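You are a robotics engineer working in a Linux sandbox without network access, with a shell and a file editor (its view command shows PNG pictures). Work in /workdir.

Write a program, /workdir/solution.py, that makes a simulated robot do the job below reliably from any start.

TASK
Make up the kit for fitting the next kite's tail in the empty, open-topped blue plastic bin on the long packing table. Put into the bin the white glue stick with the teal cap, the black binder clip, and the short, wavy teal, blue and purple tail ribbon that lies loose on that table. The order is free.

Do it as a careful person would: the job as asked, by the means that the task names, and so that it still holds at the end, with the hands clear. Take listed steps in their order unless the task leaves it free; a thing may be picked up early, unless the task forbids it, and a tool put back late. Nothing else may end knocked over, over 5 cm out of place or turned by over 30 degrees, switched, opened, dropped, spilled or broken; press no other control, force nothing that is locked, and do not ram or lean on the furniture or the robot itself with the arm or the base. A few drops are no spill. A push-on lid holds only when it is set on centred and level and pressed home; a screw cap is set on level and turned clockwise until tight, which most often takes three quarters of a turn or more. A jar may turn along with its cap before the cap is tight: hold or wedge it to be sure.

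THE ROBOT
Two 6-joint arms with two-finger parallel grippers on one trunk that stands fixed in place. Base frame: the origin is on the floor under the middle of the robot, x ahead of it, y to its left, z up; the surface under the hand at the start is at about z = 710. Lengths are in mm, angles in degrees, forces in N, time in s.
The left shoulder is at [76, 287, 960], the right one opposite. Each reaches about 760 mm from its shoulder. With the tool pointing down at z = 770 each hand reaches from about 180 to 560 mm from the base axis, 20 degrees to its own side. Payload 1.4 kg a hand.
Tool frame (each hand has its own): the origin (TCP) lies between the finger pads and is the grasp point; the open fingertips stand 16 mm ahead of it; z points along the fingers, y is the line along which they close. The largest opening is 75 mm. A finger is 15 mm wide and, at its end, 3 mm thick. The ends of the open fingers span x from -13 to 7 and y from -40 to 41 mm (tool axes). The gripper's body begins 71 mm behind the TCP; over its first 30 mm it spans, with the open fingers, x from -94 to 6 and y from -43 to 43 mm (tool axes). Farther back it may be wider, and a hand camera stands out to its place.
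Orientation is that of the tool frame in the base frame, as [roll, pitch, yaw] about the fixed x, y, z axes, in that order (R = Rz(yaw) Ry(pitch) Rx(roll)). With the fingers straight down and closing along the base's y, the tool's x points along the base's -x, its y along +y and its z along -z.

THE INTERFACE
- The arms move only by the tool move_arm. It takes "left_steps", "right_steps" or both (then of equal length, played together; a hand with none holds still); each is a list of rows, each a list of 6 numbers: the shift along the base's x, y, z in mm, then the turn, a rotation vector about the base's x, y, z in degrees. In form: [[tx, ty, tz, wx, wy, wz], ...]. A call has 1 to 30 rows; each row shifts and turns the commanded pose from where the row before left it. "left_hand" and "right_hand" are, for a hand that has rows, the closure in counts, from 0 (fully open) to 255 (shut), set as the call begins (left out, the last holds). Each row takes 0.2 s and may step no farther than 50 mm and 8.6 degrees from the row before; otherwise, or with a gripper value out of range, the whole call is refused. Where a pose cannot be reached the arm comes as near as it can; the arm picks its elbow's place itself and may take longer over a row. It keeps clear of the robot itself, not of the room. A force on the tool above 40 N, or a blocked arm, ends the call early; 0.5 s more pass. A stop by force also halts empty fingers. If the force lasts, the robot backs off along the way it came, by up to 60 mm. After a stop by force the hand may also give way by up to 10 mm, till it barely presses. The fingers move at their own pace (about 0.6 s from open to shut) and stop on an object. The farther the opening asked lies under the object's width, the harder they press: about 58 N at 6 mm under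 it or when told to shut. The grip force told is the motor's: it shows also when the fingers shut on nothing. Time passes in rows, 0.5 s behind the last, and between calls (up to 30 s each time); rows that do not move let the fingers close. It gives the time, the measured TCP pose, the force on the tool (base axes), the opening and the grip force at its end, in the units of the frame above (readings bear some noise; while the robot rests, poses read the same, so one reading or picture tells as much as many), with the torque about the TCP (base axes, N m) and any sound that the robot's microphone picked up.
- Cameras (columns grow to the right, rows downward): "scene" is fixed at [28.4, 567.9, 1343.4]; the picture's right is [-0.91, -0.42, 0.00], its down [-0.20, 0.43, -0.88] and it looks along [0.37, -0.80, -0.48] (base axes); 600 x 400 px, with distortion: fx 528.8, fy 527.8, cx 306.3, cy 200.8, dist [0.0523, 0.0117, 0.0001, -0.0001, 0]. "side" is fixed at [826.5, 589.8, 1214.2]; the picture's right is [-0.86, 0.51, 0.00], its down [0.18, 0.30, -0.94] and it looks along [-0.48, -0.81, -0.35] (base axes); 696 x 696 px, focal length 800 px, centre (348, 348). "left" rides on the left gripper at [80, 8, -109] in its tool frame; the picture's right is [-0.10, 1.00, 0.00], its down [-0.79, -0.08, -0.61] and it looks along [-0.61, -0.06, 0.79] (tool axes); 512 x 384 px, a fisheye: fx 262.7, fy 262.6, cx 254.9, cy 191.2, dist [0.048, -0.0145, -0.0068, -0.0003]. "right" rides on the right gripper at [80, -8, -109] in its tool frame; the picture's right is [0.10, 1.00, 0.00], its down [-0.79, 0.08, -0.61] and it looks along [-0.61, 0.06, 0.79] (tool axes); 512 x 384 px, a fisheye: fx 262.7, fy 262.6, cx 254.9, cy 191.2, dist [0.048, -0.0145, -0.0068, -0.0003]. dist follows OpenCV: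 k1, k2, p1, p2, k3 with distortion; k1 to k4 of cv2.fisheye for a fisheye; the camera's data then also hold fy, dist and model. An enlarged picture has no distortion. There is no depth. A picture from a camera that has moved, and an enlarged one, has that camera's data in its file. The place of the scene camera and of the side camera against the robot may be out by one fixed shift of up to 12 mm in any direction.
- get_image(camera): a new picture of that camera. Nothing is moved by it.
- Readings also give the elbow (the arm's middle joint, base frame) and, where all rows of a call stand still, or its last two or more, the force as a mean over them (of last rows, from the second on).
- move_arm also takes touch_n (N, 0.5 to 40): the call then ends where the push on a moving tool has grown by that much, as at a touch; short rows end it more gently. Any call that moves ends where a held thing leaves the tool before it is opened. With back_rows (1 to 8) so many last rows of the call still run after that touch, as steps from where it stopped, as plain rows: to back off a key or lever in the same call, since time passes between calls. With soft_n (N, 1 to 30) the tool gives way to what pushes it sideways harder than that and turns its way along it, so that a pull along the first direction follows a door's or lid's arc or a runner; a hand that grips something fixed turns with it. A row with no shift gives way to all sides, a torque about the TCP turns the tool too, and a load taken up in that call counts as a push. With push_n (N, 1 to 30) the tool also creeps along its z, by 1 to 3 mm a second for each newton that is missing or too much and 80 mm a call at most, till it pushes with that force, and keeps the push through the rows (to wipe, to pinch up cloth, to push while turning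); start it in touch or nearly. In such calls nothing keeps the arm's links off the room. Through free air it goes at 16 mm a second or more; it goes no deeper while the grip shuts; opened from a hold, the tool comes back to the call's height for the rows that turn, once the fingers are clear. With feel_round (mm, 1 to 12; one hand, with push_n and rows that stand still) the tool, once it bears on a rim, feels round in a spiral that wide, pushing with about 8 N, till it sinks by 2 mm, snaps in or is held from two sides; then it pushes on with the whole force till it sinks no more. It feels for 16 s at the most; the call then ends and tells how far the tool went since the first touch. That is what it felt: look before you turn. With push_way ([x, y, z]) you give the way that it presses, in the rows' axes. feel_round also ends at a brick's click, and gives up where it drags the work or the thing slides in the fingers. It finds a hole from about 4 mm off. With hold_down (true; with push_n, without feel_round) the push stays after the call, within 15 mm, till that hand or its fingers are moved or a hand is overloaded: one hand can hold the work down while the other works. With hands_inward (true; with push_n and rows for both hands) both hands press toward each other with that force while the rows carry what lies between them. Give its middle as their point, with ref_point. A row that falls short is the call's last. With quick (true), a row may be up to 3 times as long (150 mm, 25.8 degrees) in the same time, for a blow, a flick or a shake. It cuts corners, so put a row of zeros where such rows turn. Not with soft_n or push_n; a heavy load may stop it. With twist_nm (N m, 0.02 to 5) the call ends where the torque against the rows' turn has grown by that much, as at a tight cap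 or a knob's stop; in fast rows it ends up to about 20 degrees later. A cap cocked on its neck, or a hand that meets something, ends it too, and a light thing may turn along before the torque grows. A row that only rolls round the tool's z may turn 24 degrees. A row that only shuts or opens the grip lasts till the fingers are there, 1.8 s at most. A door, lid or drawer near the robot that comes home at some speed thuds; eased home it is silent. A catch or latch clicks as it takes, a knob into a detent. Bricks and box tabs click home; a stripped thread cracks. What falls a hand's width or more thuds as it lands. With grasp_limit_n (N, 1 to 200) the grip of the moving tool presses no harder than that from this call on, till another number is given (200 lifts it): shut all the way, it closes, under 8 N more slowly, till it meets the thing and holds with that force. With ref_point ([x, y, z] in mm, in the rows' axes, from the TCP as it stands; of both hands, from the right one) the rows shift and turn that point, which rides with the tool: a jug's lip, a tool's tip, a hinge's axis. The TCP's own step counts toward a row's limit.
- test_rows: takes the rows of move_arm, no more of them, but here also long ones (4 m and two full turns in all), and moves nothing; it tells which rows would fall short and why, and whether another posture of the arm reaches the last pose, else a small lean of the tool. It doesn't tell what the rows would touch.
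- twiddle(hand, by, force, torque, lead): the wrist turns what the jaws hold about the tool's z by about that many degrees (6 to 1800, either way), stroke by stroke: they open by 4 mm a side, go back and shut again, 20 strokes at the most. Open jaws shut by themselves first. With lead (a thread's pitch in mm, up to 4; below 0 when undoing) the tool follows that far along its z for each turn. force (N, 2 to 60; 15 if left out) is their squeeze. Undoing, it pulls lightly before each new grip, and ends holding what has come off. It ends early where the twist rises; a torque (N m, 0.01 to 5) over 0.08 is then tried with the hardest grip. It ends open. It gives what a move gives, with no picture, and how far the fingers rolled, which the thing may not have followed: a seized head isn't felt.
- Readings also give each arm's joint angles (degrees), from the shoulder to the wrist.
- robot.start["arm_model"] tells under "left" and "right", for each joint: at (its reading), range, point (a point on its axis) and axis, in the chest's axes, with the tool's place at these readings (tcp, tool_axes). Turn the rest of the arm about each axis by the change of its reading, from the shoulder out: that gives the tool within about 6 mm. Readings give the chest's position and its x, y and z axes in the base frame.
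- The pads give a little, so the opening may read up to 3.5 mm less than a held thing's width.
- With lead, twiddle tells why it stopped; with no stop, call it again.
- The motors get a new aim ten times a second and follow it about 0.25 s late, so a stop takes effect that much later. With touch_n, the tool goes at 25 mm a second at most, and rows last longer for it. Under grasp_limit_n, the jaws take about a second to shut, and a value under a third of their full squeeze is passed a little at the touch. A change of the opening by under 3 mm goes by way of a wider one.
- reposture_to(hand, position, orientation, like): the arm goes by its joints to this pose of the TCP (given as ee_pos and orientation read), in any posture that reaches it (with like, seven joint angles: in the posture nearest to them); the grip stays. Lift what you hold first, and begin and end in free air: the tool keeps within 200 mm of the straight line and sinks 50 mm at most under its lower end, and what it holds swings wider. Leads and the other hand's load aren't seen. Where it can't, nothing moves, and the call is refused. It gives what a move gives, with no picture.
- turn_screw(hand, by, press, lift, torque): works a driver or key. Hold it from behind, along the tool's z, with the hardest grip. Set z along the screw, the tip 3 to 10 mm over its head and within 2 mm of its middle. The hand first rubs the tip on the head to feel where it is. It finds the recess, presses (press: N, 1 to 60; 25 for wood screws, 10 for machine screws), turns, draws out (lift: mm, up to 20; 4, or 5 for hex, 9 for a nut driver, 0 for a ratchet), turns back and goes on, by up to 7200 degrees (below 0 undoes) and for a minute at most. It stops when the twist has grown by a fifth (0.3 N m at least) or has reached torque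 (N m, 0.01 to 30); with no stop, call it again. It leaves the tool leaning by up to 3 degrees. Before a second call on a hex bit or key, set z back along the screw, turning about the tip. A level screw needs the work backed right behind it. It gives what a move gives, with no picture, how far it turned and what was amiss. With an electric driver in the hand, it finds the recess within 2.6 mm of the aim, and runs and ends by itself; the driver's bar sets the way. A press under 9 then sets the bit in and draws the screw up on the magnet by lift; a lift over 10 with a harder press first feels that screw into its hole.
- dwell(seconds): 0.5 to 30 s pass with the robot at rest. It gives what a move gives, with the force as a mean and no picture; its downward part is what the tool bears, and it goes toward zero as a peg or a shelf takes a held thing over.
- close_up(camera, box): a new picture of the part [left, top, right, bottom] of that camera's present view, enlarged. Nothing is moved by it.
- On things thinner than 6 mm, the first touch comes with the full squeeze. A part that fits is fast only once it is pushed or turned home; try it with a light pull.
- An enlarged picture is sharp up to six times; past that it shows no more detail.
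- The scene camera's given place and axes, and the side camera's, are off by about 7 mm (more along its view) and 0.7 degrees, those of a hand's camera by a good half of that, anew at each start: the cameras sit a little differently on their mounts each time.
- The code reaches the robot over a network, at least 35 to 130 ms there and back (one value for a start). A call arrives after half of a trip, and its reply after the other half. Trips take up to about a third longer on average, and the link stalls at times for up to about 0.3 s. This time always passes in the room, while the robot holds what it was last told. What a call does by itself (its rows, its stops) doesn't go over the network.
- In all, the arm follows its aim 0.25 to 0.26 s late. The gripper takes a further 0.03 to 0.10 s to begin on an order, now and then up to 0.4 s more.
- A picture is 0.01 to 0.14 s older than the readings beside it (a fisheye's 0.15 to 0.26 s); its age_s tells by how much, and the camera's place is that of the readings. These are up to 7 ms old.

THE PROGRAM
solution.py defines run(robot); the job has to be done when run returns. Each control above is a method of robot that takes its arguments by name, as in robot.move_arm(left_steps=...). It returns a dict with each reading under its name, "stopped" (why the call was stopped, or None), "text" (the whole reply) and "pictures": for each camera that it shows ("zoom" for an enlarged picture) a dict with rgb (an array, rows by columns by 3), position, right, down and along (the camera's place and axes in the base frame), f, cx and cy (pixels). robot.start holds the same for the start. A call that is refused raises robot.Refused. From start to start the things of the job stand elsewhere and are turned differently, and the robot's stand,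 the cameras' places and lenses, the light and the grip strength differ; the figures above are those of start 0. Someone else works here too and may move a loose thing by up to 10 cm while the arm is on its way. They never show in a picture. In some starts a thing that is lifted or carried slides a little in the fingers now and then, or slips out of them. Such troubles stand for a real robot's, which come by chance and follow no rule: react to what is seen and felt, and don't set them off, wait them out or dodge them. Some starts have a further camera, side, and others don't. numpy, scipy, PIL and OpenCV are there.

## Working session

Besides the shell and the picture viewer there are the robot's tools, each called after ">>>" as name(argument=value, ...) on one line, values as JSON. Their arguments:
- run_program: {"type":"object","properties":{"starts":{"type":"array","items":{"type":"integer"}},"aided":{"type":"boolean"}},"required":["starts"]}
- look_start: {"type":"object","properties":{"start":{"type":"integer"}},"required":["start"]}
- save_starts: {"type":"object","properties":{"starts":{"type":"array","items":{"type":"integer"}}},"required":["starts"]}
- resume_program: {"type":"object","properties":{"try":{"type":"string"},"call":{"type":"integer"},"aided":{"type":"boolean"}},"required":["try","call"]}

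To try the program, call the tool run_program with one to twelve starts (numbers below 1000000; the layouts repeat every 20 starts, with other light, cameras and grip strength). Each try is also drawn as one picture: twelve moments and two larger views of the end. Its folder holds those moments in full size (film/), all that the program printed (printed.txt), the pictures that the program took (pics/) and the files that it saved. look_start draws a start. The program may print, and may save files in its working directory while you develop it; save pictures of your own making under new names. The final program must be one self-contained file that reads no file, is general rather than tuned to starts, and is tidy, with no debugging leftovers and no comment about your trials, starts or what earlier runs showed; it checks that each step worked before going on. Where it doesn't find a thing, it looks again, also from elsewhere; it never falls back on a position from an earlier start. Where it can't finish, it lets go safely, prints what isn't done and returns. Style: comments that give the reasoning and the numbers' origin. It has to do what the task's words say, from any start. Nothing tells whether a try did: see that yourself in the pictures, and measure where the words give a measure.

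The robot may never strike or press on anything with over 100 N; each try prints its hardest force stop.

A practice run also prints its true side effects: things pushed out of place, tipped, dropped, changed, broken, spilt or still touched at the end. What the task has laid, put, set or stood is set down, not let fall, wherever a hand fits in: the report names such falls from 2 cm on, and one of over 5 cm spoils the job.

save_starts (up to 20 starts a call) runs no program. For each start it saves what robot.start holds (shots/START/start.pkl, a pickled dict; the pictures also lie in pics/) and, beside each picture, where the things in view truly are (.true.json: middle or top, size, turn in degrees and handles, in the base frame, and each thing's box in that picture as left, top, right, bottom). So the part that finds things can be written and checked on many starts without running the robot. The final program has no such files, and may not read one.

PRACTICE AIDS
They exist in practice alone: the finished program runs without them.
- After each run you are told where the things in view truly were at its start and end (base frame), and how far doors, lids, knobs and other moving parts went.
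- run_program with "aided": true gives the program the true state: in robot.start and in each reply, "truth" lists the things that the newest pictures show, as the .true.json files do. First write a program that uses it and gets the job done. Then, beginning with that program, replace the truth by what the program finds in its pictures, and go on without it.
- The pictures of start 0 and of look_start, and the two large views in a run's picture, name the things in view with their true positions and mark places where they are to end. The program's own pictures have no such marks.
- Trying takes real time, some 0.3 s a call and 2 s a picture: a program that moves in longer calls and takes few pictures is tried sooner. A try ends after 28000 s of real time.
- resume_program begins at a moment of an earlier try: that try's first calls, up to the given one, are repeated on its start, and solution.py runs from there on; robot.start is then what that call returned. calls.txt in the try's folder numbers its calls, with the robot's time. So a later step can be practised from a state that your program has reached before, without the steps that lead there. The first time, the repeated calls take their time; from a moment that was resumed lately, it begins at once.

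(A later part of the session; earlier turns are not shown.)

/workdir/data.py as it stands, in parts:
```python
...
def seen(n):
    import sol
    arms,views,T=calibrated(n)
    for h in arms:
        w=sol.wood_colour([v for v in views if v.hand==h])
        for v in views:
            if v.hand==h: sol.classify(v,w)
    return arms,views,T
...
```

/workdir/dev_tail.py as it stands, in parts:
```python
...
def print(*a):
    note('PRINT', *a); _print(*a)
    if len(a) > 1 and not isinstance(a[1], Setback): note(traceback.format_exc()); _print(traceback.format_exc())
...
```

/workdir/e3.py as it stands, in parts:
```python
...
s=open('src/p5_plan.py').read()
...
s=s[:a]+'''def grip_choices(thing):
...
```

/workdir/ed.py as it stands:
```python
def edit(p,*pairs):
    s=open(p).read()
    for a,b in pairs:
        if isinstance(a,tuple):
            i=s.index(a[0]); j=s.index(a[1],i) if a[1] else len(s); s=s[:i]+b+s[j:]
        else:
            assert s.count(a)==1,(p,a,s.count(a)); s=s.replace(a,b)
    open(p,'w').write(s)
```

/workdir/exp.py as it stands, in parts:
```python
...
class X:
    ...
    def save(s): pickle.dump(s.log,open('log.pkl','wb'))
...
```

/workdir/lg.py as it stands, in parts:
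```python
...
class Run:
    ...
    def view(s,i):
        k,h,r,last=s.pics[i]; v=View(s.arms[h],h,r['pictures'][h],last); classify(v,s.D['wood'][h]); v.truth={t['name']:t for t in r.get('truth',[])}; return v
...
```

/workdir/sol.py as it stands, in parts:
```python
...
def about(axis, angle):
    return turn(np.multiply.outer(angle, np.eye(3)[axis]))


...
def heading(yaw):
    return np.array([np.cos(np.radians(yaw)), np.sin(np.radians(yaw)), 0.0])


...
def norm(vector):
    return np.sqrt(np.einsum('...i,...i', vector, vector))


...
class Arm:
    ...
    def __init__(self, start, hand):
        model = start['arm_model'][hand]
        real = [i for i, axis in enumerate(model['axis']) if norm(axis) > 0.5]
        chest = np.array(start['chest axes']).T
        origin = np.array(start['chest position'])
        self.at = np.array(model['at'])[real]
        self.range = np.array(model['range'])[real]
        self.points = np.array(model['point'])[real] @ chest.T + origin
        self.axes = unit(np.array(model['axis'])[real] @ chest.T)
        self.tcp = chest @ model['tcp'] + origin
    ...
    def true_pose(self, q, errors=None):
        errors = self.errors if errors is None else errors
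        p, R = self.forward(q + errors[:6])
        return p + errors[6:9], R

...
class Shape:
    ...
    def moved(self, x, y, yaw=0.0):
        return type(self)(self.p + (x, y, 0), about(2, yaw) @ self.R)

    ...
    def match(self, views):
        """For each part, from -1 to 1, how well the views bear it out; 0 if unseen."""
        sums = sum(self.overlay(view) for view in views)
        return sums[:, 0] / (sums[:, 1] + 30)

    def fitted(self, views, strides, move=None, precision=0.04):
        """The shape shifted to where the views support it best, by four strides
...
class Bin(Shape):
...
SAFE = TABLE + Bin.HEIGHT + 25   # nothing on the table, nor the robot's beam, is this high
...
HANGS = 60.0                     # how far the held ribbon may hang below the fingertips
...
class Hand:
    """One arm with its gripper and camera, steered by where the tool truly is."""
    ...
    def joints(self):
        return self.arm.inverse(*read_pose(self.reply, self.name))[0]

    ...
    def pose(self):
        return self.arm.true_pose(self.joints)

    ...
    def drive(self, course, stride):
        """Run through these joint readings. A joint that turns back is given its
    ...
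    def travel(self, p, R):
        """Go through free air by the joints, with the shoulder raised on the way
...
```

>>> run_program(starts=[65,66,67,69,71,72])

```text
start 65: the program ran to its end; ended at 479 s after 264 calls; force stops 0; side effects: none; picture: runs/022_start65/film.png
truly, at the start (base frame, mm): glue stick middle [302.0, 148.0, 758.0], turned 96.0 degrees; bin marked TAILS middle [604.0, 34.0, 773.0], turned 93.0 degrees; binder clip middle [357.0, 18.0, 718.0], turned -45.0 degrees; curled ribbon middle [422.0, 89.0, 714.0]; packed kite middle [658.0, -305.0, 746.0]; packed kite middle [644.0, -246.0, 746.0]; packed kite middle [648.0, -305.0, 722.0], turned 90.0 degrees; kite rod middle [553.0, -510.0, 711.0]; packed kite middle [675.0, -304.0, 738.0], turned 90.0 degrees; packed kite middle [649.0, -187.0, 730.0], turned 90.0 degrees; packed kite middle [664.0, -303.0, 714.0], turned 90.0 degrees; packed kite middle [688.0, -247.0, 738.0], turned 90.0 degrees; packed kite middle [684.0, -187.0, 746.0]; packed kite middle [696.0, -304.0, 730.0], turned 90.0 degrees; packed kite middle [679.0, -188.0, 738.0], turned 90.0 degrees; packed kite middle [645.0, -131.0, 746.0]
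truly, at the end (base frame, mm): glue stick middle [552.0, 32.0, 763.0], turned 43.0 degrees; bin marked TAILS middle [604.0, 35.0, 773.0], turned 93.0 degrees; binder clip middle [614.0, 64.0, 723.0], turned -173.0 degrees; curled ribbon middle [635.0, 73.0, 727.0]; long rainbow tail middle [496.0, 390.0, 695.0]; kite rod middle [497.0, 476.0, 711.0]; kite rod middle [545.0, 273.0, 711.0]; kite rod middle [541.0, 520.0, 711.0]; kite rod middle [553.0, -510.0, 711.0]
Done: the binder clip, the ribbon and the glue stick are in the bin.

start 66: the program ran to its end; ended at 618 s after 325 calls; force stops 0; side effects: none; picture: runs/022_start66/film.png
truly, at the start (base frame, mm): glue stick middle [283.0, 16.0, 758.0], turned 102.0 degrees; bin marked TAILS middle [554.0, -15.0, 773.0], turned 93.0 degrees; binder clip middle [299.0, -65.0, 718.0], turned 175.0 degrees; curled ribbon middle [372.0, 39.0, 714.0]; kite rod middle [495.0, 224.0, 711.0]; packed kite middle [595.0, -181.0, 746.0]; packed kite middle [599.0, -179.0, 730.0], turned 90.0 degrees; packed kite middle [592.0, -180.0, 722.0], turned 90.0 degrees; packed kite middle [599.0, -237.0, 730.0], turned 90.0 degrees; packed kite middle [595.0, -296.0, 746.0]; packed kite middle [634.0, -237.0, 746.0]; packed kite middle [604.0, -179.0, 714.0], turned 90.0 degrees; packed kite middle [629.0, -237.0, 738.0], turned 90.0 degrees; packed kite middle [638.0, -179.0, 738.0], turned 90.0 degrees
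truly, at the end (base frame, mm): glue stick middle [503.0, 0.0, 763.0], turned 138.0 degrees; bin marked TAILS middle [554.0, -15.0, 773.0], turned 93.0 degrees; binder clip middle [606.0, 9.0, 723.0], turned 104.0 degrees; curled ribbon middle [543.0, -35.0, 717.0]; kite rod middle [447.0, 426.0, 711.0]; long rainbow tail middle [446.0, 340.0, 695.0]; kite rod middle [491.0, 471.0, 711.0]; crumpled tissue middle [338.0, 662.0, 717.0]; kite rod middle [495.0, 224.0, 711.0]; packed kite middle [608.0, -354.0, 746.0]; kite rod middle [503.0, -560.0, 711.0]; packed kite middle [595.0, -296.0, 746.0]; packed kite middle [599.0, -354.0, 722.0], turned 90.0 degrees; kite with tails middle [570.0, 429.0, 710.0]; packed kite middle [625.0, -354.0, 738.0], turned 90.0 degrees; kite rod middle [482.0, 630.0, 711.0]
truly, parts that move: tape reel turns from 0 (shut) to 360 (open) degrees: 0 at the start, 0 to 0 on the way, 0 at the end
Setback: the binder clip is no longer where it was
Done: the binder clip, the ribbon and the glue stick are in the bin.

start 67: the program ran to its end; ended at 448 s after 265 calls; force stops 0; side effects: none; picture: runs/022_start67/film.png
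truly, at the start (base frame, mm): glue stick middle [323.0, -8.0, 758.0], turned 22.0 degrees; bin marked TAILS middle [604.0, -65.0, 773.0], turned 93.0 degrees; binder clip middle [409.0, -135.0, 718.0], turned -27.0 degrees; curled ribbon middle [422.0, -11.0, 714.0]; kite rod middle [497.0, 376.0, 711.0]; long rainbow tail middle [496.0, 290.0, 695.0]; kite rod middle [541.0, 421.0, 711.0]; kite rod middle [545.0, 174.0, 711.0]; crumpled tissue middle [388.0, 612.0, 717.0]
truly, at the end (base frame, mm): glue stick middle [542.0, -66.0, 763.0], turned 27.0 degrees; bin marked TAILS middle [604.0, -65.0, 773.0], turned 93.0 degrees; binder clip middle [641.0, -80.0, 723.0], turned 1.0 degrees; curled ribbon middle [606.0, -85.0, 720.0]; kite rod middle [497.0, 376.0, 711.0]; crumpled tissue middle [388.0, 612.0, 717.0]; long rainbow tail middle [496.0, 290.0, 695.0]; kite rod middle [541.0, 421.0, 711.0]; kite rod middle [532.0, 580.0, 711.0]
Done: the binder clip, the ribbon and the glue stick are in the bin.

start 69: the program ran to its end; ended at 486 s after 268 calls; force stops 0; side effects: none; picture: runs/022_start69/film.png
truly, at the start (base frame, mm): glue stick middle [353.0, 100.0, 758.0], turned 66.0 degrees; bin marked TAILS middle [604.0, 34.0, 773.0], turned 93.0 degrees; binder clip middle [324.0, -12.0, 718.0], turned 107.0 degrees; curled ribbon middle [422.0, 89.0, 714.0]; kite rod middle [545.0, 273.0, 711.0]; long rainbow tail middle [496.0, 390.0, 695.0]
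truly, at the end (base frame, mm): glue stick middle [548.0, 34.0, 763.0], turned 82.0 degrees; bin marked TAILS middle [603.0, 35.0, 773.0], turned 93.0 degrees; binder clip middle [593.0, 61.0, 723.0], turned -176.0 degrees; curled ribbon middle [653.0, 53.0, 718.0]; long rainbow tail middle [496.0, 390.0, 695.0]; kite rod middle [497.0, 476.0, 711.0]; kite rod middle [545.0, 273.0, 711.0]; kite rod middle [541.0, 520.0, 711.0]; kite rod middle [553.0, -510.0, 711.0]
truly, parts that move: tape reel turns from 0 (shut) to 360 (open) degrees: 0 at the start, 0 to 0 on the way, 0 at the end
Done: the binder clip, the ribbon and the glue stick are in the bin.

start 71: the program ran to its end; ended at 700 s after 384 calls; force stops 0; side effects: none; picture: runs/022_start71/film.png
truly, at the start (base frame, mm): glue stick middle [309.0, 47.0, 758.0], turned 140.0 degrees; bin marked TAILS middle [555.0, -52.0, 772.0], turned 88.0 degrees; binder clip middle [375.0, -101.0, 718.0], turned 164.0 degrees; curled ribbon middle [372.0, 39.0, 714.0]; kite rod middle [495.0, 224.0, 711.0]; packed kite middle [595.0, -181.0, 746.0]; packed kite middle [599.0, -179.0, 730.0], turned 90.0 degrees; packed kite middle [592.0, -180.0, 722.0], turned 90.0 degrees; packed kite middle [599.0, -237.0, 730.0], turned 90.0 degrees; packed kite middle [595.0, -296.0, 746.0]; packed kite middle [604.0, -179.0, 714.0], turned 90.0 degrees; packed kite middle [634.0, -237.0, 746.0]; packed kite middle [629.0, -237.0, 738.0], turned 90.0 degrees; packed kite middle [638.0, -179.0, 738.0], turned 90.0 degrees
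truly, at the end (base frame, mm): glue stick middle [630.0, -51.0, 762.0], turned 92.0 degrees; bin marked TAILS middle [555.0, -52.0, 772.0], turned 88.0 degrees; binder clip middle [582.0, -35.0, 722.0], turned 179.0 degrees; curled ribbon middle [500.0, -55.0, 718.0]; kite rod middle [447.0, 426.0, 711.0]; long rainbow tail middle [446.0, 340.0, 695.0]; kite rod middle [491.0, 471.0, 711.0]; kite rod middle [495.0, 224.0, 711.0]; crumpled tissue middle [338.0, 662.0, 717.0]; packed kite middle [608.0, -354.0, 746.0]; kite rod middle [503.0, -560.0, 711.0]; kite with tails middle [570.0, 429.0, 710.0]; packed kite middle [595.0, -296.0, 746.0]; packed kite middle [599.0, -354.0, 722.0], turned 90.0 degrees; kite rod middle [482.0, 630.0, 711.0]; packed kite middle [625.0, -354.0, 738.0], turned 90.0 degrees
truly, parts that move: tape reel turns from 0 (shut) to 360 (open) degrees: 0 at the start, 0 to 0 on the way, 0 at the end
Setback: the bin is no longer where it was
Done: the binder clip, the ribbon and the glue stick are in the bin.

start 72: the program ran to its end; ended at 468 s after 264 calls; force stops 0; side effects: none; picture: runs/022_start72/film.png
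truly, at the start (base frame, mm): glue stick middle [301.0, 9.0, 758.0], turned 77.0 degrees; bin marked TAILS middle [604.0, -15.0, 773.0], turned 93.0 degrees; binder clip middle [430.0, -107.0, 718.0], turned 135.0 degrees; curled ribbon middle [422.0, 39.0, 714.0]; kite rod middle [545.0, 224.0, 711.0]
truly, at the end (base frame, mm): glue stick middle [542.0, -22.0, 763.0], turned 131.0 degrees; bin marked TAILS middle [604.0, -15.0, 773.0], turned 93.0 degrees; binder clip middle [606.0, 9.0, 723.0], turned 177.0 degrees; curled ribbon middle [605.0, -30.0, 722.0]; kite rod middle [497.0, 426.0, 711.0]; long rainbow tail middle [496.0, 340.0, 695.0]; kite rod middle [541.0, 471.0, 711.0]; crumpled tissue middle [388.0, 662.0, 717.0]; kite rod middle [545.0, 224.0, 711.0]; kite rod middle [553.0, -560.0, 711.0]
truly, parts that move: tape reel turns from 0 (shut) to 360 (open) degrees: 0 at the start, 0 to 0 on the way, 0 at the end
Done: the binder clip, the ribbon and the glue stick are in the bin.
```

```bash
cd /workdir; ls runs/022_start71/pics | grep png | tr '\n' ' '; grep -n "get_image" runs/022_start71/calls.txt | cut -c1-90 | sed -n '13,24p'; head -c 600 runs/022_start71/pics/$(ls runs/022_start71/pics | grep json | sed -n 20p)
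```

```text
000_left.png 000_right.png 000_scene.png 000_side.png 007_right.png 010_right.png 012_right.png 015_right.png 017_right.png 020_right.png 024_left.png 026_left.png 029_left.png 031_left.png 034_left.png 036_left.png 041_right.png 045_left.png 066_left.png 090_left.png 129_left.png 150_right.png 182_right.png 232_right.png 234_right.png 236_right.png 238_right.png 240_right.png 243_right.png 246_left.png 248_left.png 250_left.png 252_left.png 254_left.png 257_left.png 260_right.png 264_left.png 285_right.png 312_right.png 352_right.png 369_right.png 391_right.png 426_right.png 32:32 76.0 s get_image
35:35 87.0 s get_image
51:51 137.8 s get_image
72:72 167.3 s get_image
106:106 220.5 s get_image
125:125 259.9 s get_image
154:154 300.6 s get_image
200:200 370.2 s get_image
202:202 373.9 s get_image
204:204 377.2 s get_image
206:206 381.1 s get_image
208:208 384.3 s get_image
{"position": [523.6, 84.3, 998.9], "right": [0.8395, -0.0778, 0.5376], "down": [-0.4394, -0.6792, 0.5879], "along": [0.3194, -0.7297, -0.6044], "f": 262.7, "cx": 254.9, "cy": 191.2, "fy": 262.6, "dist": [0.048, -0.0145, -0.0068, -0.0003], "model": "fisheye", "age_s": 0.218}
```

```bash
cd /workdir; python3 - <<'EOF'
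import cv2,numpy as np
ims=[cv2.imread(f'runs/022_start71/pics/{n}.png') for n in ('090_left','150_right','182_right','312_right','352_right','426_right')]
cv2.imwrite('view/s.png',np.vstack([np.hstack(ims[:3]),np.hstack(ims[3:])]))
EOF
```

```text
(no output)
```

View /workdir/view/s.png

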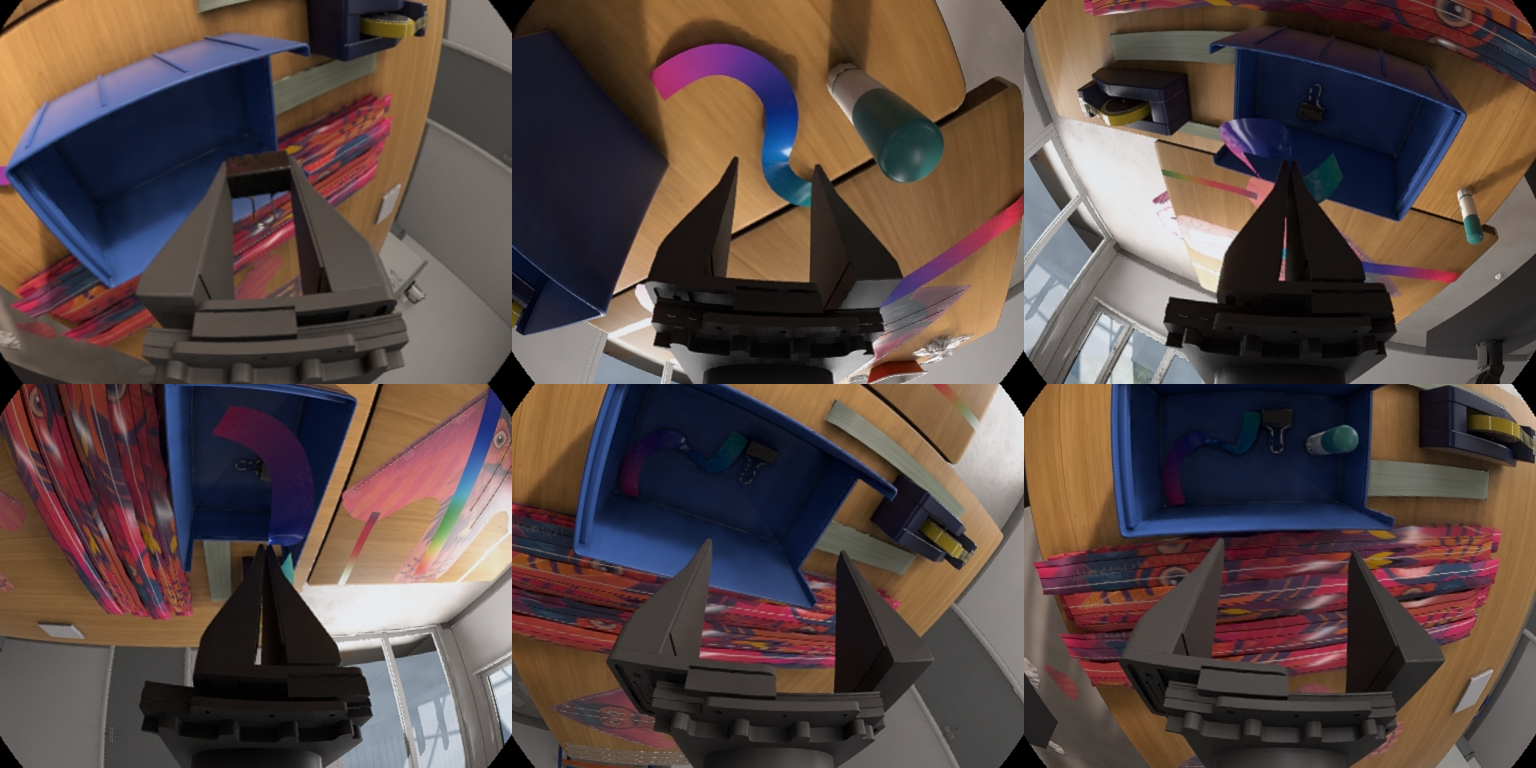

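```bash
cd /workdir; cat > t51.py <<'EOF'
from lg import *
import re
tags=[d.split('/')[-1] for d in sorted(glob.glob('runs/01[3-9]_*')+glob.glob('runs/02[01]_*'))]
rng=np.random.default_rng(0); rows=[]
for t in tags:
    try: r=Run(t)
    except Exception as e: continue
    b=None
    for l in open(r.dir+'/notes.txt'):
        s=re.search(r'stock \[([^\]]*)\] (\S+)',l)
        if s: b=Bin(np.array(s[1].split(),float),about(2,float(s[2])))
        m=re.match(r'\[\d+\|p(\d+)\] bin ',l)
        if not m or '48' in t: continue
        v=r.view(int(m[1]))
        for d in (0,15,25,40,70):
            bb=b.moved(*(d*heading(rng.uniform(0,360)))[:2]); seen=bb.fitted([v],(5,5,2))
            rows.append((d,norm(seen.p-bb.p),bb.match([v])[0],seen.match([v])[0]))
A=np.array(rows); np.save('binchk.npy',A)
for name,f in (('now',lambda s,b,n:(n<0.35)|((s>12)&(n>b))),('+.04',lambda s,b,n:(n<0.35)|((s>12)&(n>b+0.04))),('+.06',lambda s,b,n:(n<0.35)|((s>12)&(n>b+0.06))),('16',lambda s,b,n:(n<0.35)|((s>16)&(n>b))),('17',lambda s,b,n:(n<0.35)|((s>17))),('16+.03',lambda s,b,n:(n<0.35)|((s>16)&(n>b+.03)))):
    print(name,[(d,round(f(*A[A[:,0]==d,1:].T).mean(),2)) for d in (0,15,25,40,70)],(A[:,0]==0).sum())
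Z=A[A[:,0]==0]; print(np.sort(Z[:,1])[-8:].round(1),np.sort(Z[:,3]-Z[:,2])[-8:].round(2).tolist())
EOF
python3 t51.py | sed 's/np.float64//g'
```

```text
now [(0, (0.01)), (15, (0.82)), (25, (0.98)), (40, (0.98)), (70, (1.0))] 121
+.04 [(0, (0.0)), (15, (0.74)), (25, (0.9)), (40, (0.98)), (70, (0.98))] 121
+.06 [(0, (0.0)), (15, (0.65)), (25, (0.86)), (40, (0.96)), (70, (0.97))] 121
16 [(0, (0.0)), (15, (0.35)), (25, (0.93)), (40, (0.98)), (70, (1.0))] 121
17 [(0, (0.0)), (15, (0.31)), (25, (0.94)), (40, (0.99)), (70, (1.0))] 121
16+.03 [(0, (0.0)), (15, (0.32)), (25, (0.88)), (40, (0.98)), (70, (0.98))] 121
[ 8.8  9.1  9.5 10.6 11.2 11.7 13.9 15.9] [0.04, 0.04, 0.04, 0.05, 0.05, 0.06, 0.08, 0.11]
```

>>> run_program(starts=[74,82,57,58,59,84])

```text
start 74: the program ran to its end; ended at 489 s after 263 calls; force stops 0; side effects: none; picture: runs/023_start74/film.png
truly, at the start (base frame, mm): glue stick middle [282.0, 50.0, 758.0], turned 93.0 degrees; bin marked TAILS middle [554.0, -15.0, 773.0], turned 93.0 degrees; binder clip middle [252.0, -104.0, 718.0], turned 94.0 degrees; curled ribbon middle [372.0, 39.0, 714.0]; kite rod middle [495.0, 224.0, 711.0]
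truly, at the end (base frame, mm): glue stick middle [510.0, -8.0, 763.0], turned 64.0 degrees; bin marked TAILS middle [554.0, -15.0, 773.0], turned 93.0 degrees; binder clip middle [574.0, 11.0, 723.0], turned -171.0 degrees; curled ribbon middle [527.0, -40.0, 723.0]; kite rod middle [447.0, 426.0, 711.0]; long rainbow tail middle [446.0, 340.0, 695.0]; kite rod middle [491.0, 471.0, 711.0]; crumpled tissue middle [338.0, 662.0, 717.0]; kite rod middle [495.0, 224.0, 711.0]; kite rod middle [503.0, -560.0, 711.0]; packed kite middle [608.0, -354.0, 746.0]; packed kite middle [595.0, -296.0, 746.0]; packed kite middle [599.0, -354.0, 722.0], turned 90.0 degrees; kite with tails middle [570.0, 429.0, 710.0]
truly, parts that move: tape reel turns from 0 (shut) to 360 (open) degrees: 0 at the start, 0 to 0 on the way, 0 at the end
Done: the binder clip, the ribbon and the glue stick are in the bin.

start 82: the program ran to its end; ended at 609 s after 341 calls; force stops 0; side effects: none; picture: runs/023_start82/film.png
truly, at the start (base frame, mm): glue stick middle [316.0, 1.0, 758.0], turned 108.0 degrees; bin marked TAILS middle [554.0, -15.0, 773.0], turned 93.0 degrees; binder clip middle [246.0, -31.0, 718.0], turned 99.0 degrees; curled ribbon middle [372.0, 39.0, 714.0]; kite rod middle [495.0, 224.0, 711.0]; packed kite middle [595.0, -181.0, 746.0]; packed kite middle [599.0, -179.0, 730.0], turned 90.0 degrees; packed kite middle [592.0, -180.0, 722.0], turned 90.0 degrees; packed kite middle [599.0, -237.0, 730.0], turned 90.0 degrees; packed kite middle [604.0, -179.0, 714.0], turned 90.0 degrees; packed kite middle [634.0, -237.0, 746.0]; packed kite middle [595.0, -296.0, 746.0]; packed kite middle [638.0, -179.0, 738.0], turned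 90.0 degrees; packed kite middle [629.0, -237.0, 738.0], turned 90.0 degrees; long rainbow tail middle [446.0, 340.0, 695.0]
truly, at the end (base frame, mm): glue stick middle [600.0, 0.0, 763.0], turned 110.0 degrees; bin marked TAILS middle [554.0, -15.0, 773.0], turned 93.0 degrees; binder clip middle [481.0, -45.0, 723.0], turned 92.0 degrees; curled ribbon middle [558.0, -34.0, 724.0]; kite rod middle [447.0, 426.0, 711.0]; long rainbow tail middle [446.0, 340.0, 695.0]; kite rod middle [491.0, 471.0, 711.0]; kite rod middle [495.0, 224.0, 711.0]; crumpled tissue middle [338.0, 662.0, 717.0]; kite rod middle [503.0, -560.0, 711.0]; kite with tails middle [570.0, 429.0, 710.0]; packed kite middle [608.0, -354.0, 746.0]; packed kite middle [595.0, -296.0, 746.0]; packed kite middle [599.0, -354.0, 722.0], turned 90.0 degrees; kite rod middle [482.0, 630.0, 711.0]; packed kite middle [625.0, -354.0, 738.0], turned 90.0 degrees
truly, parts that move: tape reel turns from 0 (shut) to 360 (open) degrees: 0 at the start, 0 to 0 on the way, 0 at the end
Done: the binder clip, the ribbon and the glue stick are in the bin.

start 57: the program ran to its end; ended at 721 s after 383 calls; force stops 1, the hardest at 60 N; side effects: none; picture: runs/023_start57/film.png
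truly, at the start (base frame, mm): glue stick middle [359.0, 35.0, 758.0], turned -140.0 degrees; bin marked TAILS middle [654.0, -65.0, 773.0], turned 93.0 degrees; binder clip middle [452.0, -132.0, 718.0], turned -177.0 degrees; curled ribbon middle [472.0, -11.0, 714.0]; kite rod middle [547.0, 376.0, 711.0]; long rainbow tail middle [546.0, 290.0, 695.0]; kite rod middle [591.0, 421.0, 711.0]; kite rod middle [595.0, 174.0, 711.0]
truly, at the end (base frame, mm): glue stick middle [599.0, -69.0, 763.0], turned -136.0 degrees; bin marked TAILS middle [654.0, -65.0, 773.0], turned 93.0 degrees; binder clip middle [648.0, -90.0, 723.0], turned 3.0 degrees; curled ribbon middle [683.0, -89.0, 728.0]; kite rod middle [547.0, 376.0, 711.0]; crumpled tissue middle [438.0, 612.0, 717.0]; long rainbow tail middle [546.0, 290.0, 695.0]; kite rod middle [591.0, 421.0, 711.0]
truly, parts that move: tape reel turns from 0 (shut) to 360 (open) degrees: 0 at the start, 0 to 0 on the way, 0 at the end
Setback: the right arm was stopped: stopped in row 7 (right hand): the force on the tool passed its limit at 60 N (the readings are from after the stop); the commanded pose is now the measured one
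Done: the binder clip, the ribbon and the glue stick are in the bin.

start 58: the program ran to its end; ended at 632 s after 334 calls; force stops 0; side effects: none; picture: runs/023_start58/film.png
truly, at the start (base frame, mm): glue stick middle [300.0, 32.0, 758.0], turned -160.0 degrees; bin marked TAILS middle [606.0, 0.0, 772.0], turned 92.0 degrees; binder clip middle [353.0, 38.0, 718.0], turned -16.0 degrees; curled ribbon middle [422.0, 89.0, 714.0]
truly, at the end (base frame, mm): glue stick middle [567.0, -46.0, 762.0], turned 173.0 degrees; bin marked TAILS middle [606.0, 0.0, 772.0], turned 92.0 degrees; binder clip middle [619.0, -25.0, 722.0], turned -1.0 degrees; curled ribbon middle [614.0, -18.0, 717.0]; kite rod middle [497.0, 476.0, 711.0]; long rainbow tail middle [496.0, 390.0, 695.0]; kite rod middle [553.0, -510.0, 711.0]; kite rod middle [545.0, 273.0, 711.0]; kite rod middle [541.0, 520.0, 711.0]
Done: the binder clip, the ribbon and the glue stick are in the bin.

start 59: the program ran to its end; ended at 514 s after 265 calls; force stops 0; side effects: none; picture: runs/023_start59/film.png
truly, at the start (base frame, mm): glue stick middle [292.0, 96.0, 758.0], turned 105.0 degrees; bin marked TAILS middle [604.0, 34.0, 773.0], turned 93.0 degrees; binder clip middle [387.0, -34.0, 718.0], turned 96.0 degrees; curled ribbon middle [422.0, 89.0, 714.0]; kite rod middle [545.0, 273.0, 711.0]
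truly, at the end (base frame, mm): glue stick middle [604.0, 44.0, 763.0], turned -177.0 degrees; bin marked TAILS middle [604.0, 35.0, 773.0], turned 93.0 degrees; binder clip middle [667.0, 25.0, 723.0], turned 85.0 degrees; curled ribbon middle [599.0, 34.0, 718.0]; long rainbow tail middle [496.0, 390.0, 695.0]; kite rod middle [497.0, 476.0, 711.0]; kite rod middle [545.0, 273.0, 711.0]; kite rod middle [541.0, 520.0, 711.0]; kite rod middle [553.0, -510.0, 711.0]
truly, parts that move: tape reel turns from 0 (shut) to 360 (open) degrees: 0 at the start, 0 to 0 on the way, 0 at the end
Done: the binder clip, the ribbon and the glue stick are in the bin.

start 84: the program ran to its end; ended at 501 s after 267 calls; force stops 0; side effects: none; picture: runs/023_start84/film.png
truly, at the start (base frame, mm): glue stick middle [390.0, 28.0, 758.0], turned 129.0 degrees; bin marked TAILS middle [663.0, -7.0, 773.0], turned 92.0 degrees; binder clip middle [358.0, -46.0, 718.0], turned -93.0 degrees; curled ribbon middle [472.0, 39.0, 714.0]; kite rod middle [595.0, 224.0, 711.0]
truly, at the end (base frame, mm): glue stick middle [612.0, -11.0, 763.0], turned 129.0 degrees; bin marked TAILS middle [663.0, -7.0, 773.0], turned 92.0 degrees; binder clip middle [668.0, -28.0, 723.0], turned 4.0 degrees; curled ribbon middle [687.0, -50.0, 735.0]; kite rod middle [547.0, 426.0, 711.0]; long rainbow tail middle [546.0, 340.0, 695.0]; crumpled tissue middle [438.0, 662.0, 717.0]
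truly, parts that move: tape reel turns from 0 (shut) to 360 (open) degrees: 0 at the start, 0 to 0 on the way, 0 at the end
Done: the binder clip, the ribbon and the glue stick are in the bin.
```

```bash
cd /workdir; d=runs/023_start57; ls $d $d/film; sed -n '1,3p' $d/calls.txt; grep -n -i "stop\|get_image" $d/calls.txt | cut -c1-200 | sed -n '12,40p'; ls $d/pics | grep png | tr '\n' ' '
```

```text
runs/023_start57:
calls.txt
film
film.png
pics
printed.txt
solution.py

runs/023_start57/film:
00_0s.png
01_24s.png
02_51s.png
03_121s.png
04_151s.png
05_189s.png
06_258s.png
07_321s.png
08_399s.png
09_496s.png
10_616s.png
11_721s.png
1 1.1 s move_arm
2 3.7 s move_arm
3 4.7 s move_arm
29:29 46.7 s get_image
32:32 74.6 s get_image
35:35 84.6 s get_image
51:51 142.2 s get_image
73:73 178.6 s get_image
107:107 226.8 s get_image
126:126 269.5 s get_image
198:198 373.4 s get_image
200:200 378.1 s get_image
202:202 382.7 s get_image
204:204 385.3 s get_image
206:206 388.7 s get_image
208:208 391.5 s get_image
211:211 398.8 s get_image
213:213 403.2 s get_image
215:215 406.3 s get_image
217:217 409.1 s get_image
219:219 413.1 s get_image
221:221 415.5 s get_image
224:224 434.0 s get_image
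227:227 444.5 s get_image
246:246 492.0 s get_image
272:272 528.9 s get_image
311:311 583.5 s get_image
327:327 633.0 s get_image
348:348 663.5 s get_image
382:382 714.8 s get_image
000_left.png 000_right.png 000_scene.png 000_side.png 007_right.png 010_right.png 012_right.png 015_right.png 017_right.png 020_right.png 024_left.png 026_left.png 029_left.png 031_left.png 034_left.png 036_left.png 041_right.png 045_left.png 065_right.png 092_right.png 130_right.png 151_right.png 229_right.png 232_right.png 234_right.png 236_right.png 238_right.png 240_right.png 244_left.png 246_left.png 248_left.png 250_left.png 252_left.png 254_left.png 258_right.png 262_left.png 282_right.png 310_right.png 351_right.png 368_right.png 390_right.png 425_right.png 
```

View /workdir/runs/023_start57/film.png

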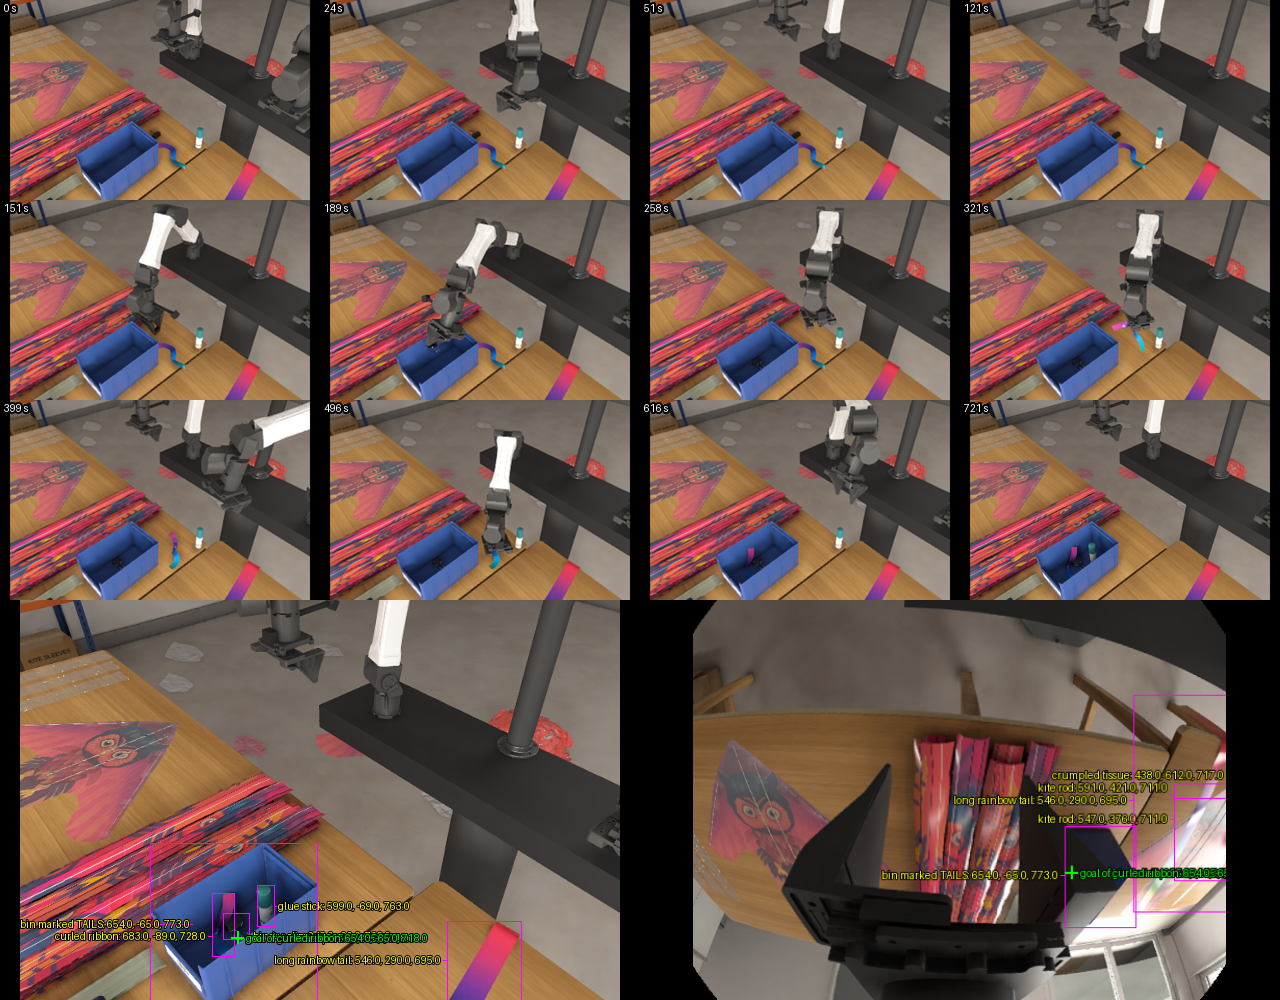

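```bash
cd /workdir; sed -n '124,160p' runs/023_start57/calls.txt | tr '\n' ';'; cp solution.py final_v1.py; cat > solution.py <<'EOF'
def run(robot):
    s = robot.start
    print(s.get('text'))
    for c in ('scene', 'side', 'right', 'left'):
        try:
            robot.get_image(camera=c)
        except Exception as e:
            print(c, e)
EOF
```

```text
124 268.0 s move_arm;125 269.4 s move_arm;126 269.5 s get_image;127 271.0 s move_arm;128 272.4 s move_arm;129 273.8 s move_arm;130 275.2 s move_arm;131 276.5 s move_arm;132 277.9 s move_arm;133 279.5 s move_arm;134 280.7 s move_arm;135 282.1 s move_arm;136 283.6 s move_arm;137 285.0 s move_arm;138 286.4 s move_arm;139 287.9 s move_arm;140 289.3 s move_arm;141 290.7 s move_arm;142 292.1 s move_arm;143 293.6 s move_arm;144 295.0 s move_arm;145 296.4 s move_arm;146 297.6 s move_arm;147 298.9 s move_arm;148 300.4 s move_arm;149 301.6 s move_arm;150 303.0 s move_arm;151 304.5 s move_arm;152 306.4 s move_arm;153 307.4 s move_arm;154 309.4 s move_arm;155 310.8 s move_arm;156 312.2 s move_arm;157 313.6 s move_arm;158 315.2 s move_arm;159 316.6 s move_arm;160 318.0 s move_arm;
```

>>> resume_program(try="023_start57", call=152)

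```text
start 57: the program ran to its end; ended at 306 s after 4 calls; force stops 0; side effects: spare tail is still touched; picture: runs/024_start57/film.png
truly, at the start (base frame, mm): glue stick middle [359.0, 35.0, 758.0], turned -140.0 degrees; bin marked TAILS middle [654.0, -65.0, 773.0], turned 93.0 degrees; binder clip middle [452.0, -132.0, 718.0], turned -177.0 degrees; curled ribbon middle [472.0, -11.0, 714.0]; kite rod middle [547.0, 376.0, 711.0]; long rainbow tail middle [546.0, 290.0, 695.0]; kite rod middle [591.0, 421.0, 711.0]; kite rod middle [595.0, 174.0, 711.0]
truly, at the end (base frame, mm): glue stick middle [359.0, 35.0, 758.0], turned -140.0 degrees; bin marked TAILS middle [654.0, -65.0, 773.0], turned 93.0 degrees; binder clip middle [647.0, -89.0, 723.0], turned 3.0 degrees; curled ribbon middle [647.0, -93.0, 940.0]; packed kite middle [695.0, -231.0, 746.0]; packed kite middle [699.0, -229.0, 730.0], turned 90.0 degrees; packed kite middle [692.0, -230.0, 722.0], turned 90.0 degrees; packed kite middle [738.0, -229.0, 738.0], turned 90.0 degrees; packed kite middle [704.0, -229.0, 714.0], turned 90.0 degrees; packed kite middle [734.0, -287.0, 746.0]; packed kite middle [699.0, -287.0, 730.0], turned 90.0 degrees; packed kite middle [729.0, -287.0, 738.0], turned 90.0 degrees; packed kite middle [733.0, -287.0, 722.0], turned 90.0 degrees; packed kite middle [756.0, -288.0, 714.0], turned 90.0 degrees; packed kite middle [695.0, -346.0, 746.0]; packed kite middle [738.0, -346.0, 738.0], turned 90.0 degrees
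truly, parts that move: tape reel turns from 0 (shut) to 360 (open) degrees: 0 at the start, 0 to 0 on the way, 0 at the end
t: 305.6
left_ee_pos: [255.3, 374.7, 998.8]
left_orientation: [178.7, 0.0, -179.3]
left_contact_force: [0.3, 0.0, -0.6]
left_mean force: [-0.22, 0.04, 0.22]
left_moment: [0.02, 0.0, 0.01]
left_finger_gap: 74.9
left_grasp_force: 0.0
left_joint angles: [-16.6, -4.8, 0.0, 104.9, 79.5, 91.2, -15.9]
left_elbow: [56.5, 300.4, 1224.6]
right_ee_pos: [638.6, -101.9, 950.9]
right_orientation: [-146.0, 5.7, -81.8]
right_contact_force: [-4.5, -1.7, -0.4]
right_mean force: [-5.24, -1.85, -0.21]
right_moment: [0.04, 0.14, -0.04]
right_finger_gap: 1.5
right_grasp_force: 50.8
right_joint angles: [24.0, 55.6, 0.0, 38.0, 52.2, 94.2, -73.8]
right_elbow: [279.8, -200.8, 1108.5]
right joints allow a turn about the tool's z of: [20.0, -40.0]
chest position: [-0.0, 0.1, 960.1]
chest axes: [[1.0, 0.0, 0.0], [0.0, 1.0, 0.0], [0.0, 0.0, 1.0]]
```

```bash
cd /workdir; cat sol.py > solution.py; cat >> solution.py <<'EOF'


def run(robot):
    np.set_printoptions(precision=1, suppress=True, linewidth=200)
    s = dict(robot.start)
    print(s['text'][:900])
    import pickle
    s['arm_model'] = s.get('arm_model') or ARM_MODEL
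    s['pictures'] = robot.get_image(camera='right')['pictures']
    class R:
        start = s
        Refused = robot.Refused
        move_arm = staticmethod(robot.move_arm)
        get_image = staticmethod(robot.get_image)
    h = Hand(R, 'right')
    q0 = h.joints.copy(); q1 = np.array([24.0, 55.6, 38.0, 52.2, 94.2, -73.8])
    print(q0, h.arm.crank, h.arm.range)
    part = np.linspace(0, 1, 41)[1:, None]
    for stride, extra in ((28, 0), (28, 0), (28, 0), (28, 0), (40, 0), (47, 0), (28, 4), (28, 8), (40, 8)):
        for name, target in (('out', q1 + extra * np.array([0, 0.5, -1, 0.5, 0, 0])), ('back', q0)):
            t = h.reply['t']
            try:
                h.drive(h.goal + part * (target - h.goal), stride)
                print(stride, extra, name, 'ok', round(h.reply['t'] - t, 1), h.joints, h.reply['right_contact_force'], h.gap)
            except Setback as e:
                print(stride, extra, name, e, h.joints, h.pose[0], h.reply['right_contact_force'])
                robot.get_image(camera='side')
EOF
python3 - <<'EOF'
import pickle,glob
s=pickle.load(open(glob.glob('/workdir/runs/020_start77/log.pkl')[0],'rb'))['log'][0][2]
import numpy as np
def plain(x):
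    if isinstance(x,dict): return {k:plain(v) for k,v in x.items()}
    return np.asarray(x).tolist() if isinstance(x,(list,np.ndarray)) else x
open('/workdir/solution.py','a').write('\nARM_MODEL='+repr(plain(s['arm_model']))+'\n')
EOF
```

```text
(no output)
```

>>> resume_program(try="023_start57", call=151)

```text
start 57: the program ran to its end; ended at 354 s after 19 calls; force stops 0; side effects: spare tail is still touched; picture: runs/025_start57/film.png
truly, at the start (base frame, mm): glue stick middle [359.0, 35.0, 758.0], turned -140.0 degrees; bin marked TAILS middle [654.0, -65.0, 773.0], turned 93.0 degrees; binder clip middle [452.0, -132.0, 718.0], turned -177.0 degrees; curled ribbon middle [472.0, -11.0, 714.0]; kite rod middle [547.0, 376.0, 711.0]; long rainbow tail middle [546.0, 290.0, 695.0]; kite rod middle [591.0, 421.0, 711.0]; kite rod middle [595.0, 174.0, 711.0]
truly, at the end (base frame, mm): glue stick middle [359.0, 35.0, 758.0], turned -140.0 degrees; bin marked TAILS middle [654.0, -65.0, 773.0], turned 93.0 degrees; binder clip middle [647.0, -89.0, 723.0], turned 3.0 degrees; curled ribbon middle [463.0, -18.0, 921.0]; kite rod middle [595.0, 174.0, 711.0]; packed kite middle [695.0, -231.0, 746.0]; packed kite middle [699.0, -229.0, 730.0], turned 90.0 degrees; packed kite middle [692.0, -230.0, 722.0], turned 90.0 degrees; packed kite middle [704.0, -229.0, 714.0], turned 90.0 degrees; long rainbow tail middle [546.0, 290.0, 695.0]; kite rod middle [547.0, 376.0, 711.0]; crumpled tissue middle [438.0, 612.0, 717.0]; packed kite middle [738.0, -229.0, 738.0], turned 90.0 degrees; packed kite middle [699.0, -287.0, 730.0], turned 90.0 degrees; packed kite middle [734.0, -287.0, 746.0]; packed kite middle [729.0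, -287.0, 738.0], turned 90.0 degrees
truly, parts that move: tape reel turns from 0 (shut) to 360 (open) degrees: 0 at the start, 0 to 0 on the way, 0 at the end
t: 302.8
left_ee_pos: [255.3, 374.7, 998.8]
left_orientation: [178.7, 0.0, -179.3]
left_contact_force: [0.3, 0.0, -0.6]
left_mean force: [-0.19, 0.03, 0.24]
left_moment: [0.02, 0.0, 0.01]
left_finger_gap: 74.9
left_grasp_force: 0.0
left_joint angles: [-16.6, -4.8, 0.0, 104.9, 79.5, 91.2, -15.9]
left_elbow: [56.5, 300.4, 1224.6]
right_ee_pos: [451.3, -17.6, 943.5]
right_orientation: [-178.6, 13.2, -114.6]
right_contact_force: [-0.9, 0.0, -2.2]
right_mean force: [-2.7, -1.16, -2.44]
right_moment: [-0.01, -0.01, -0.04]
right_finger_gap: 1.5
right_grasp_force: 50.8
right_joint angles: [36.5, 50.6, 0.0, 39.4, 77.7, 84.9, -28.2]
right_elbow: [242.8, -164.8, 1127.5]
right joints allow a turn about the tool's z of: [150.0, -90.0]
chest position: [-0.0, 0.1, 960.1]
chest axes: [[1.0, 0.0, 0.0], [0.0, 1.0, 0.0], [0.0, 0.0, 1.0]]
[ 36.5  50.6  39.5  77.7  84.9 -28.2] 76.23617678021375 [[-148.  173.]
 [ -88.  118.]
 [   2.  175.]
 [ -88.   88.]
 [   2.  178.]
 [-118.  118.]]
28 0 out ok 3.0 [ 23.7  55.1  36.8  53.3  93.1 -74.1] [-5.1, -1.9, 0.3] 1.5
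28 0 back ok 2.9 [ 36.4  49.6  41.3  76.6  85.3 -28.3] [5.5, 3.9, 1.8] 1.5
28 0 out ok 2.8 [ 24.   56.1  36.9  52.9  93.5 -73.8] [-11.7, -4.2, -3.7] 1.5
28 0 back ok 2.9 [ 36.5  50.   40.6  77.   85.4 -28.1] [2.2, 0.3, 0.0] 1.5
28 0 out ok 2.8 [ 23.9  55.8  36.4  53.6  93.3 -73.9] [-2.9, -1.3, 0.5] 1.5
28 0 back ok 2.9 [ 36.6  50.7  39.7  77.4  85.6 -27.7] [-0.2, -1.0, -1.6] 1.5
28 0 out ok 2.8 [ 23.9  55.8  36.8  53.3  93.4 -73.6] [-6.7, -3.3, -1.6] 1.5
28 0 back ok 2.9 [ 36.6  49.9  41.4  76.6  85.7 -28. ] [1.4, -0.6, -0.6] 1.5
40 0 out ok 2.8 [ 24.   56.8  35.5  53.5  93.5 -73.8] [2.3, 2.6, 1.7] 1.5
40 0 back ok 2.9 [ 36.5  49.2  42.2  76.1  85.5 -27.8] [2.0, 1.5, -0.3] 1.5
47 0 out ok 2.8 [ 24.   56.4  36.   54.2  93.7 -73.9] [-7.1, -3.2, -1.0] 1.5
47 0 back ok 2.9 [ 36.6  50.7  39.9  77.1  85.6 -28.1] [3.6, 1.8, -0.3] 1.5
28 4 out ok 2.9 [ 24.   58.7  30.6  56.5  93.6 -73.6] [-5.7, -2.4, -1.3] 1.5
28 4 back ok 2.8 [ 36.5  49.4  41.5  76.4  85.7 -28.1] [4.4, 3.2, 0.9] 1.5
28 8 out ok 2.9 [ 23.9  59.7  29.3  56.7  93.5 -73.9] [-7.5, -2.7, -0.9] 1.5
28 8 back ok 2.8 [ 36.6  50.3  40.3  76.8  85.4 -27.9] [4.1, 2.5, 0.9] 1.5
40 8 out ok 2.9 [ 23.8  61.5  26.7  58.4  93.3 -73.9] [3.0, 1.5, 1.3] 1.5
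40 8 back ok 2.9 [ 36.7  49.9  40.5  77.2  85.9 -27.7] [10.3, 6.9, 3.7] 1.5
```

```bash
cd /workdir; python3 - <<'EOF'
from ed import edit
edit('solution.py',(("    for stride, extra in ((28, 0)","\nARM_MODEL="),'''    a, b = h.arm.true_pose(q0), h.arm.true_pose(q1)
    class L:
        points = np.zeros((0, 3)); top = SAFE + HANGS
    h.load = L
    gaps, peak = [], 0
    for k in range(240):
        try:
            h.travel(*(b if k % 2 == 0 else a))
        except Setback as e:
            print(k, e, h.joints, h.pose[0], h.reply['right_contact_force'], h.gap)
            robot.get_image(camera='side')
        gaps.append(h.gap); peak = max(peak, norm(np.array(h.reply['right_contact_force'])))
        if 'heard' in h.reply['text']: print(k, [l for l in h.reply['text'].split('\\n') if 'heard' in l])
    print('gaps', sorted(set(gaps)), 'largest force at rest', peak)
'''),("    print(s['text'][:900])\n",""))
EOF
```

```text
(no output)
```

>>> resume_program(try="023_start57", call=151)

```text
start 57: the program ran to its end; ended at 992 s after 241 calls; force stops 0; side effects: spare tail is still touched; picture: runs/026_start57/film.png
truly, at the start (base frame, mm): glue stick middle [359.0, 35.0, 758.0], turned -140.0 degrees; bin marked TAILS middle [654.0, -65.0, 773.0], turned 93.0 degrees; binder clip middle [452.0, -132.0, 718.0], turned -177.0 degrees; curled ribbon middle [472.0, -11.0, 714.0]; kite rod middle [547.0, 376.0, 711.0]; long rainbow tail middle [546.0, 290.0, 695.0]; kite rod middle [591.0, 421.0, 711.0]; kite rod middle [595.0, 174.0, 711.0]
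truly, at the end (base frame, mm): glue stick middle [359.0, 35.0, 758.0], turned -140.0 degrees; bin marked TAILS middle [654.0, -65.0, 773.0], turned 93.0 degrees; binder clip middle [647.0, -89.0, 723.0], turned 3.0 degrees; curled ribbon middle [458.0, -13.0, 913.0]; kite rod middle [595.0, 174.0, 711.0]; packed kite middle [695.0, -231.0, 746.0]; packed kite middle [699.0, -229.0, 730.0], turned 90.0 degrees; packed kite middle [692.0, -230.0, 722.0], turned 90.0 degrees; packed kite middle [704.0, -229.0, 714.0], turned 90.0 degrees; long rainbow tail middle [546.0, 290.0, 695.0]; kite rod middle [547.0, 376.0, 711.0]; crumpled tissue middle [438.0, 612.0, 717.0]; packed kite middle [738.0, -229.0, 738.0], turned 90.0 degrees; packed kite middle [699.0, -287.0, 730.0], turned 90.0 degrees; packed kite middle [734.0, -287.0, 746.0]; packed kite middle [729.0, -287.0, 738.0], turned 90.0 degrees
[ 36.5  50.6  39.5  77.7  84.9 -28.2] 76.23617678021375 [[-148.  173.]
 [ -88.  118.]
 [   2.  175.]
 [ -88.   88.]
 [   2.  178.]
 [-118.  118.]]
gaps [1.1, 1.5] largest force at rest 14.818906842274163
```

```bash
cd /workdir; cp final_v1.py solution.py; md5sum solution.py runs/023_start57/solution.py; cat > lastpics.py <<'EOF'
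import cv2,numpy as np,glob,sys
ims=[]
for d in sorted(sum((glob.glob(f'runs/{p}_start*') for p in sys.argv[1:]),[])):
    im=cv2.imread(sorted(glob.glob(d+'/pics/*.png'))[-1])[:250]
    im=np.uint8(255*(im/255)**0.65); cv2.putText(im,d[9:],(3,16),0,0.6,(0,255,255),2); ims.append(im)
cv2.imwrite('view/s.png',np.vstack([np.hstack(ims[i:i+3]) for i in range(0,len(ims),3)]))
EOF
python3 lastpics.py 022 023
```

```text
224d18af2b514002f99d820588ebf9d8  solution.py
224d18af2b514002f99d820588ebf9d8  runs/023_start57/solution.py
```

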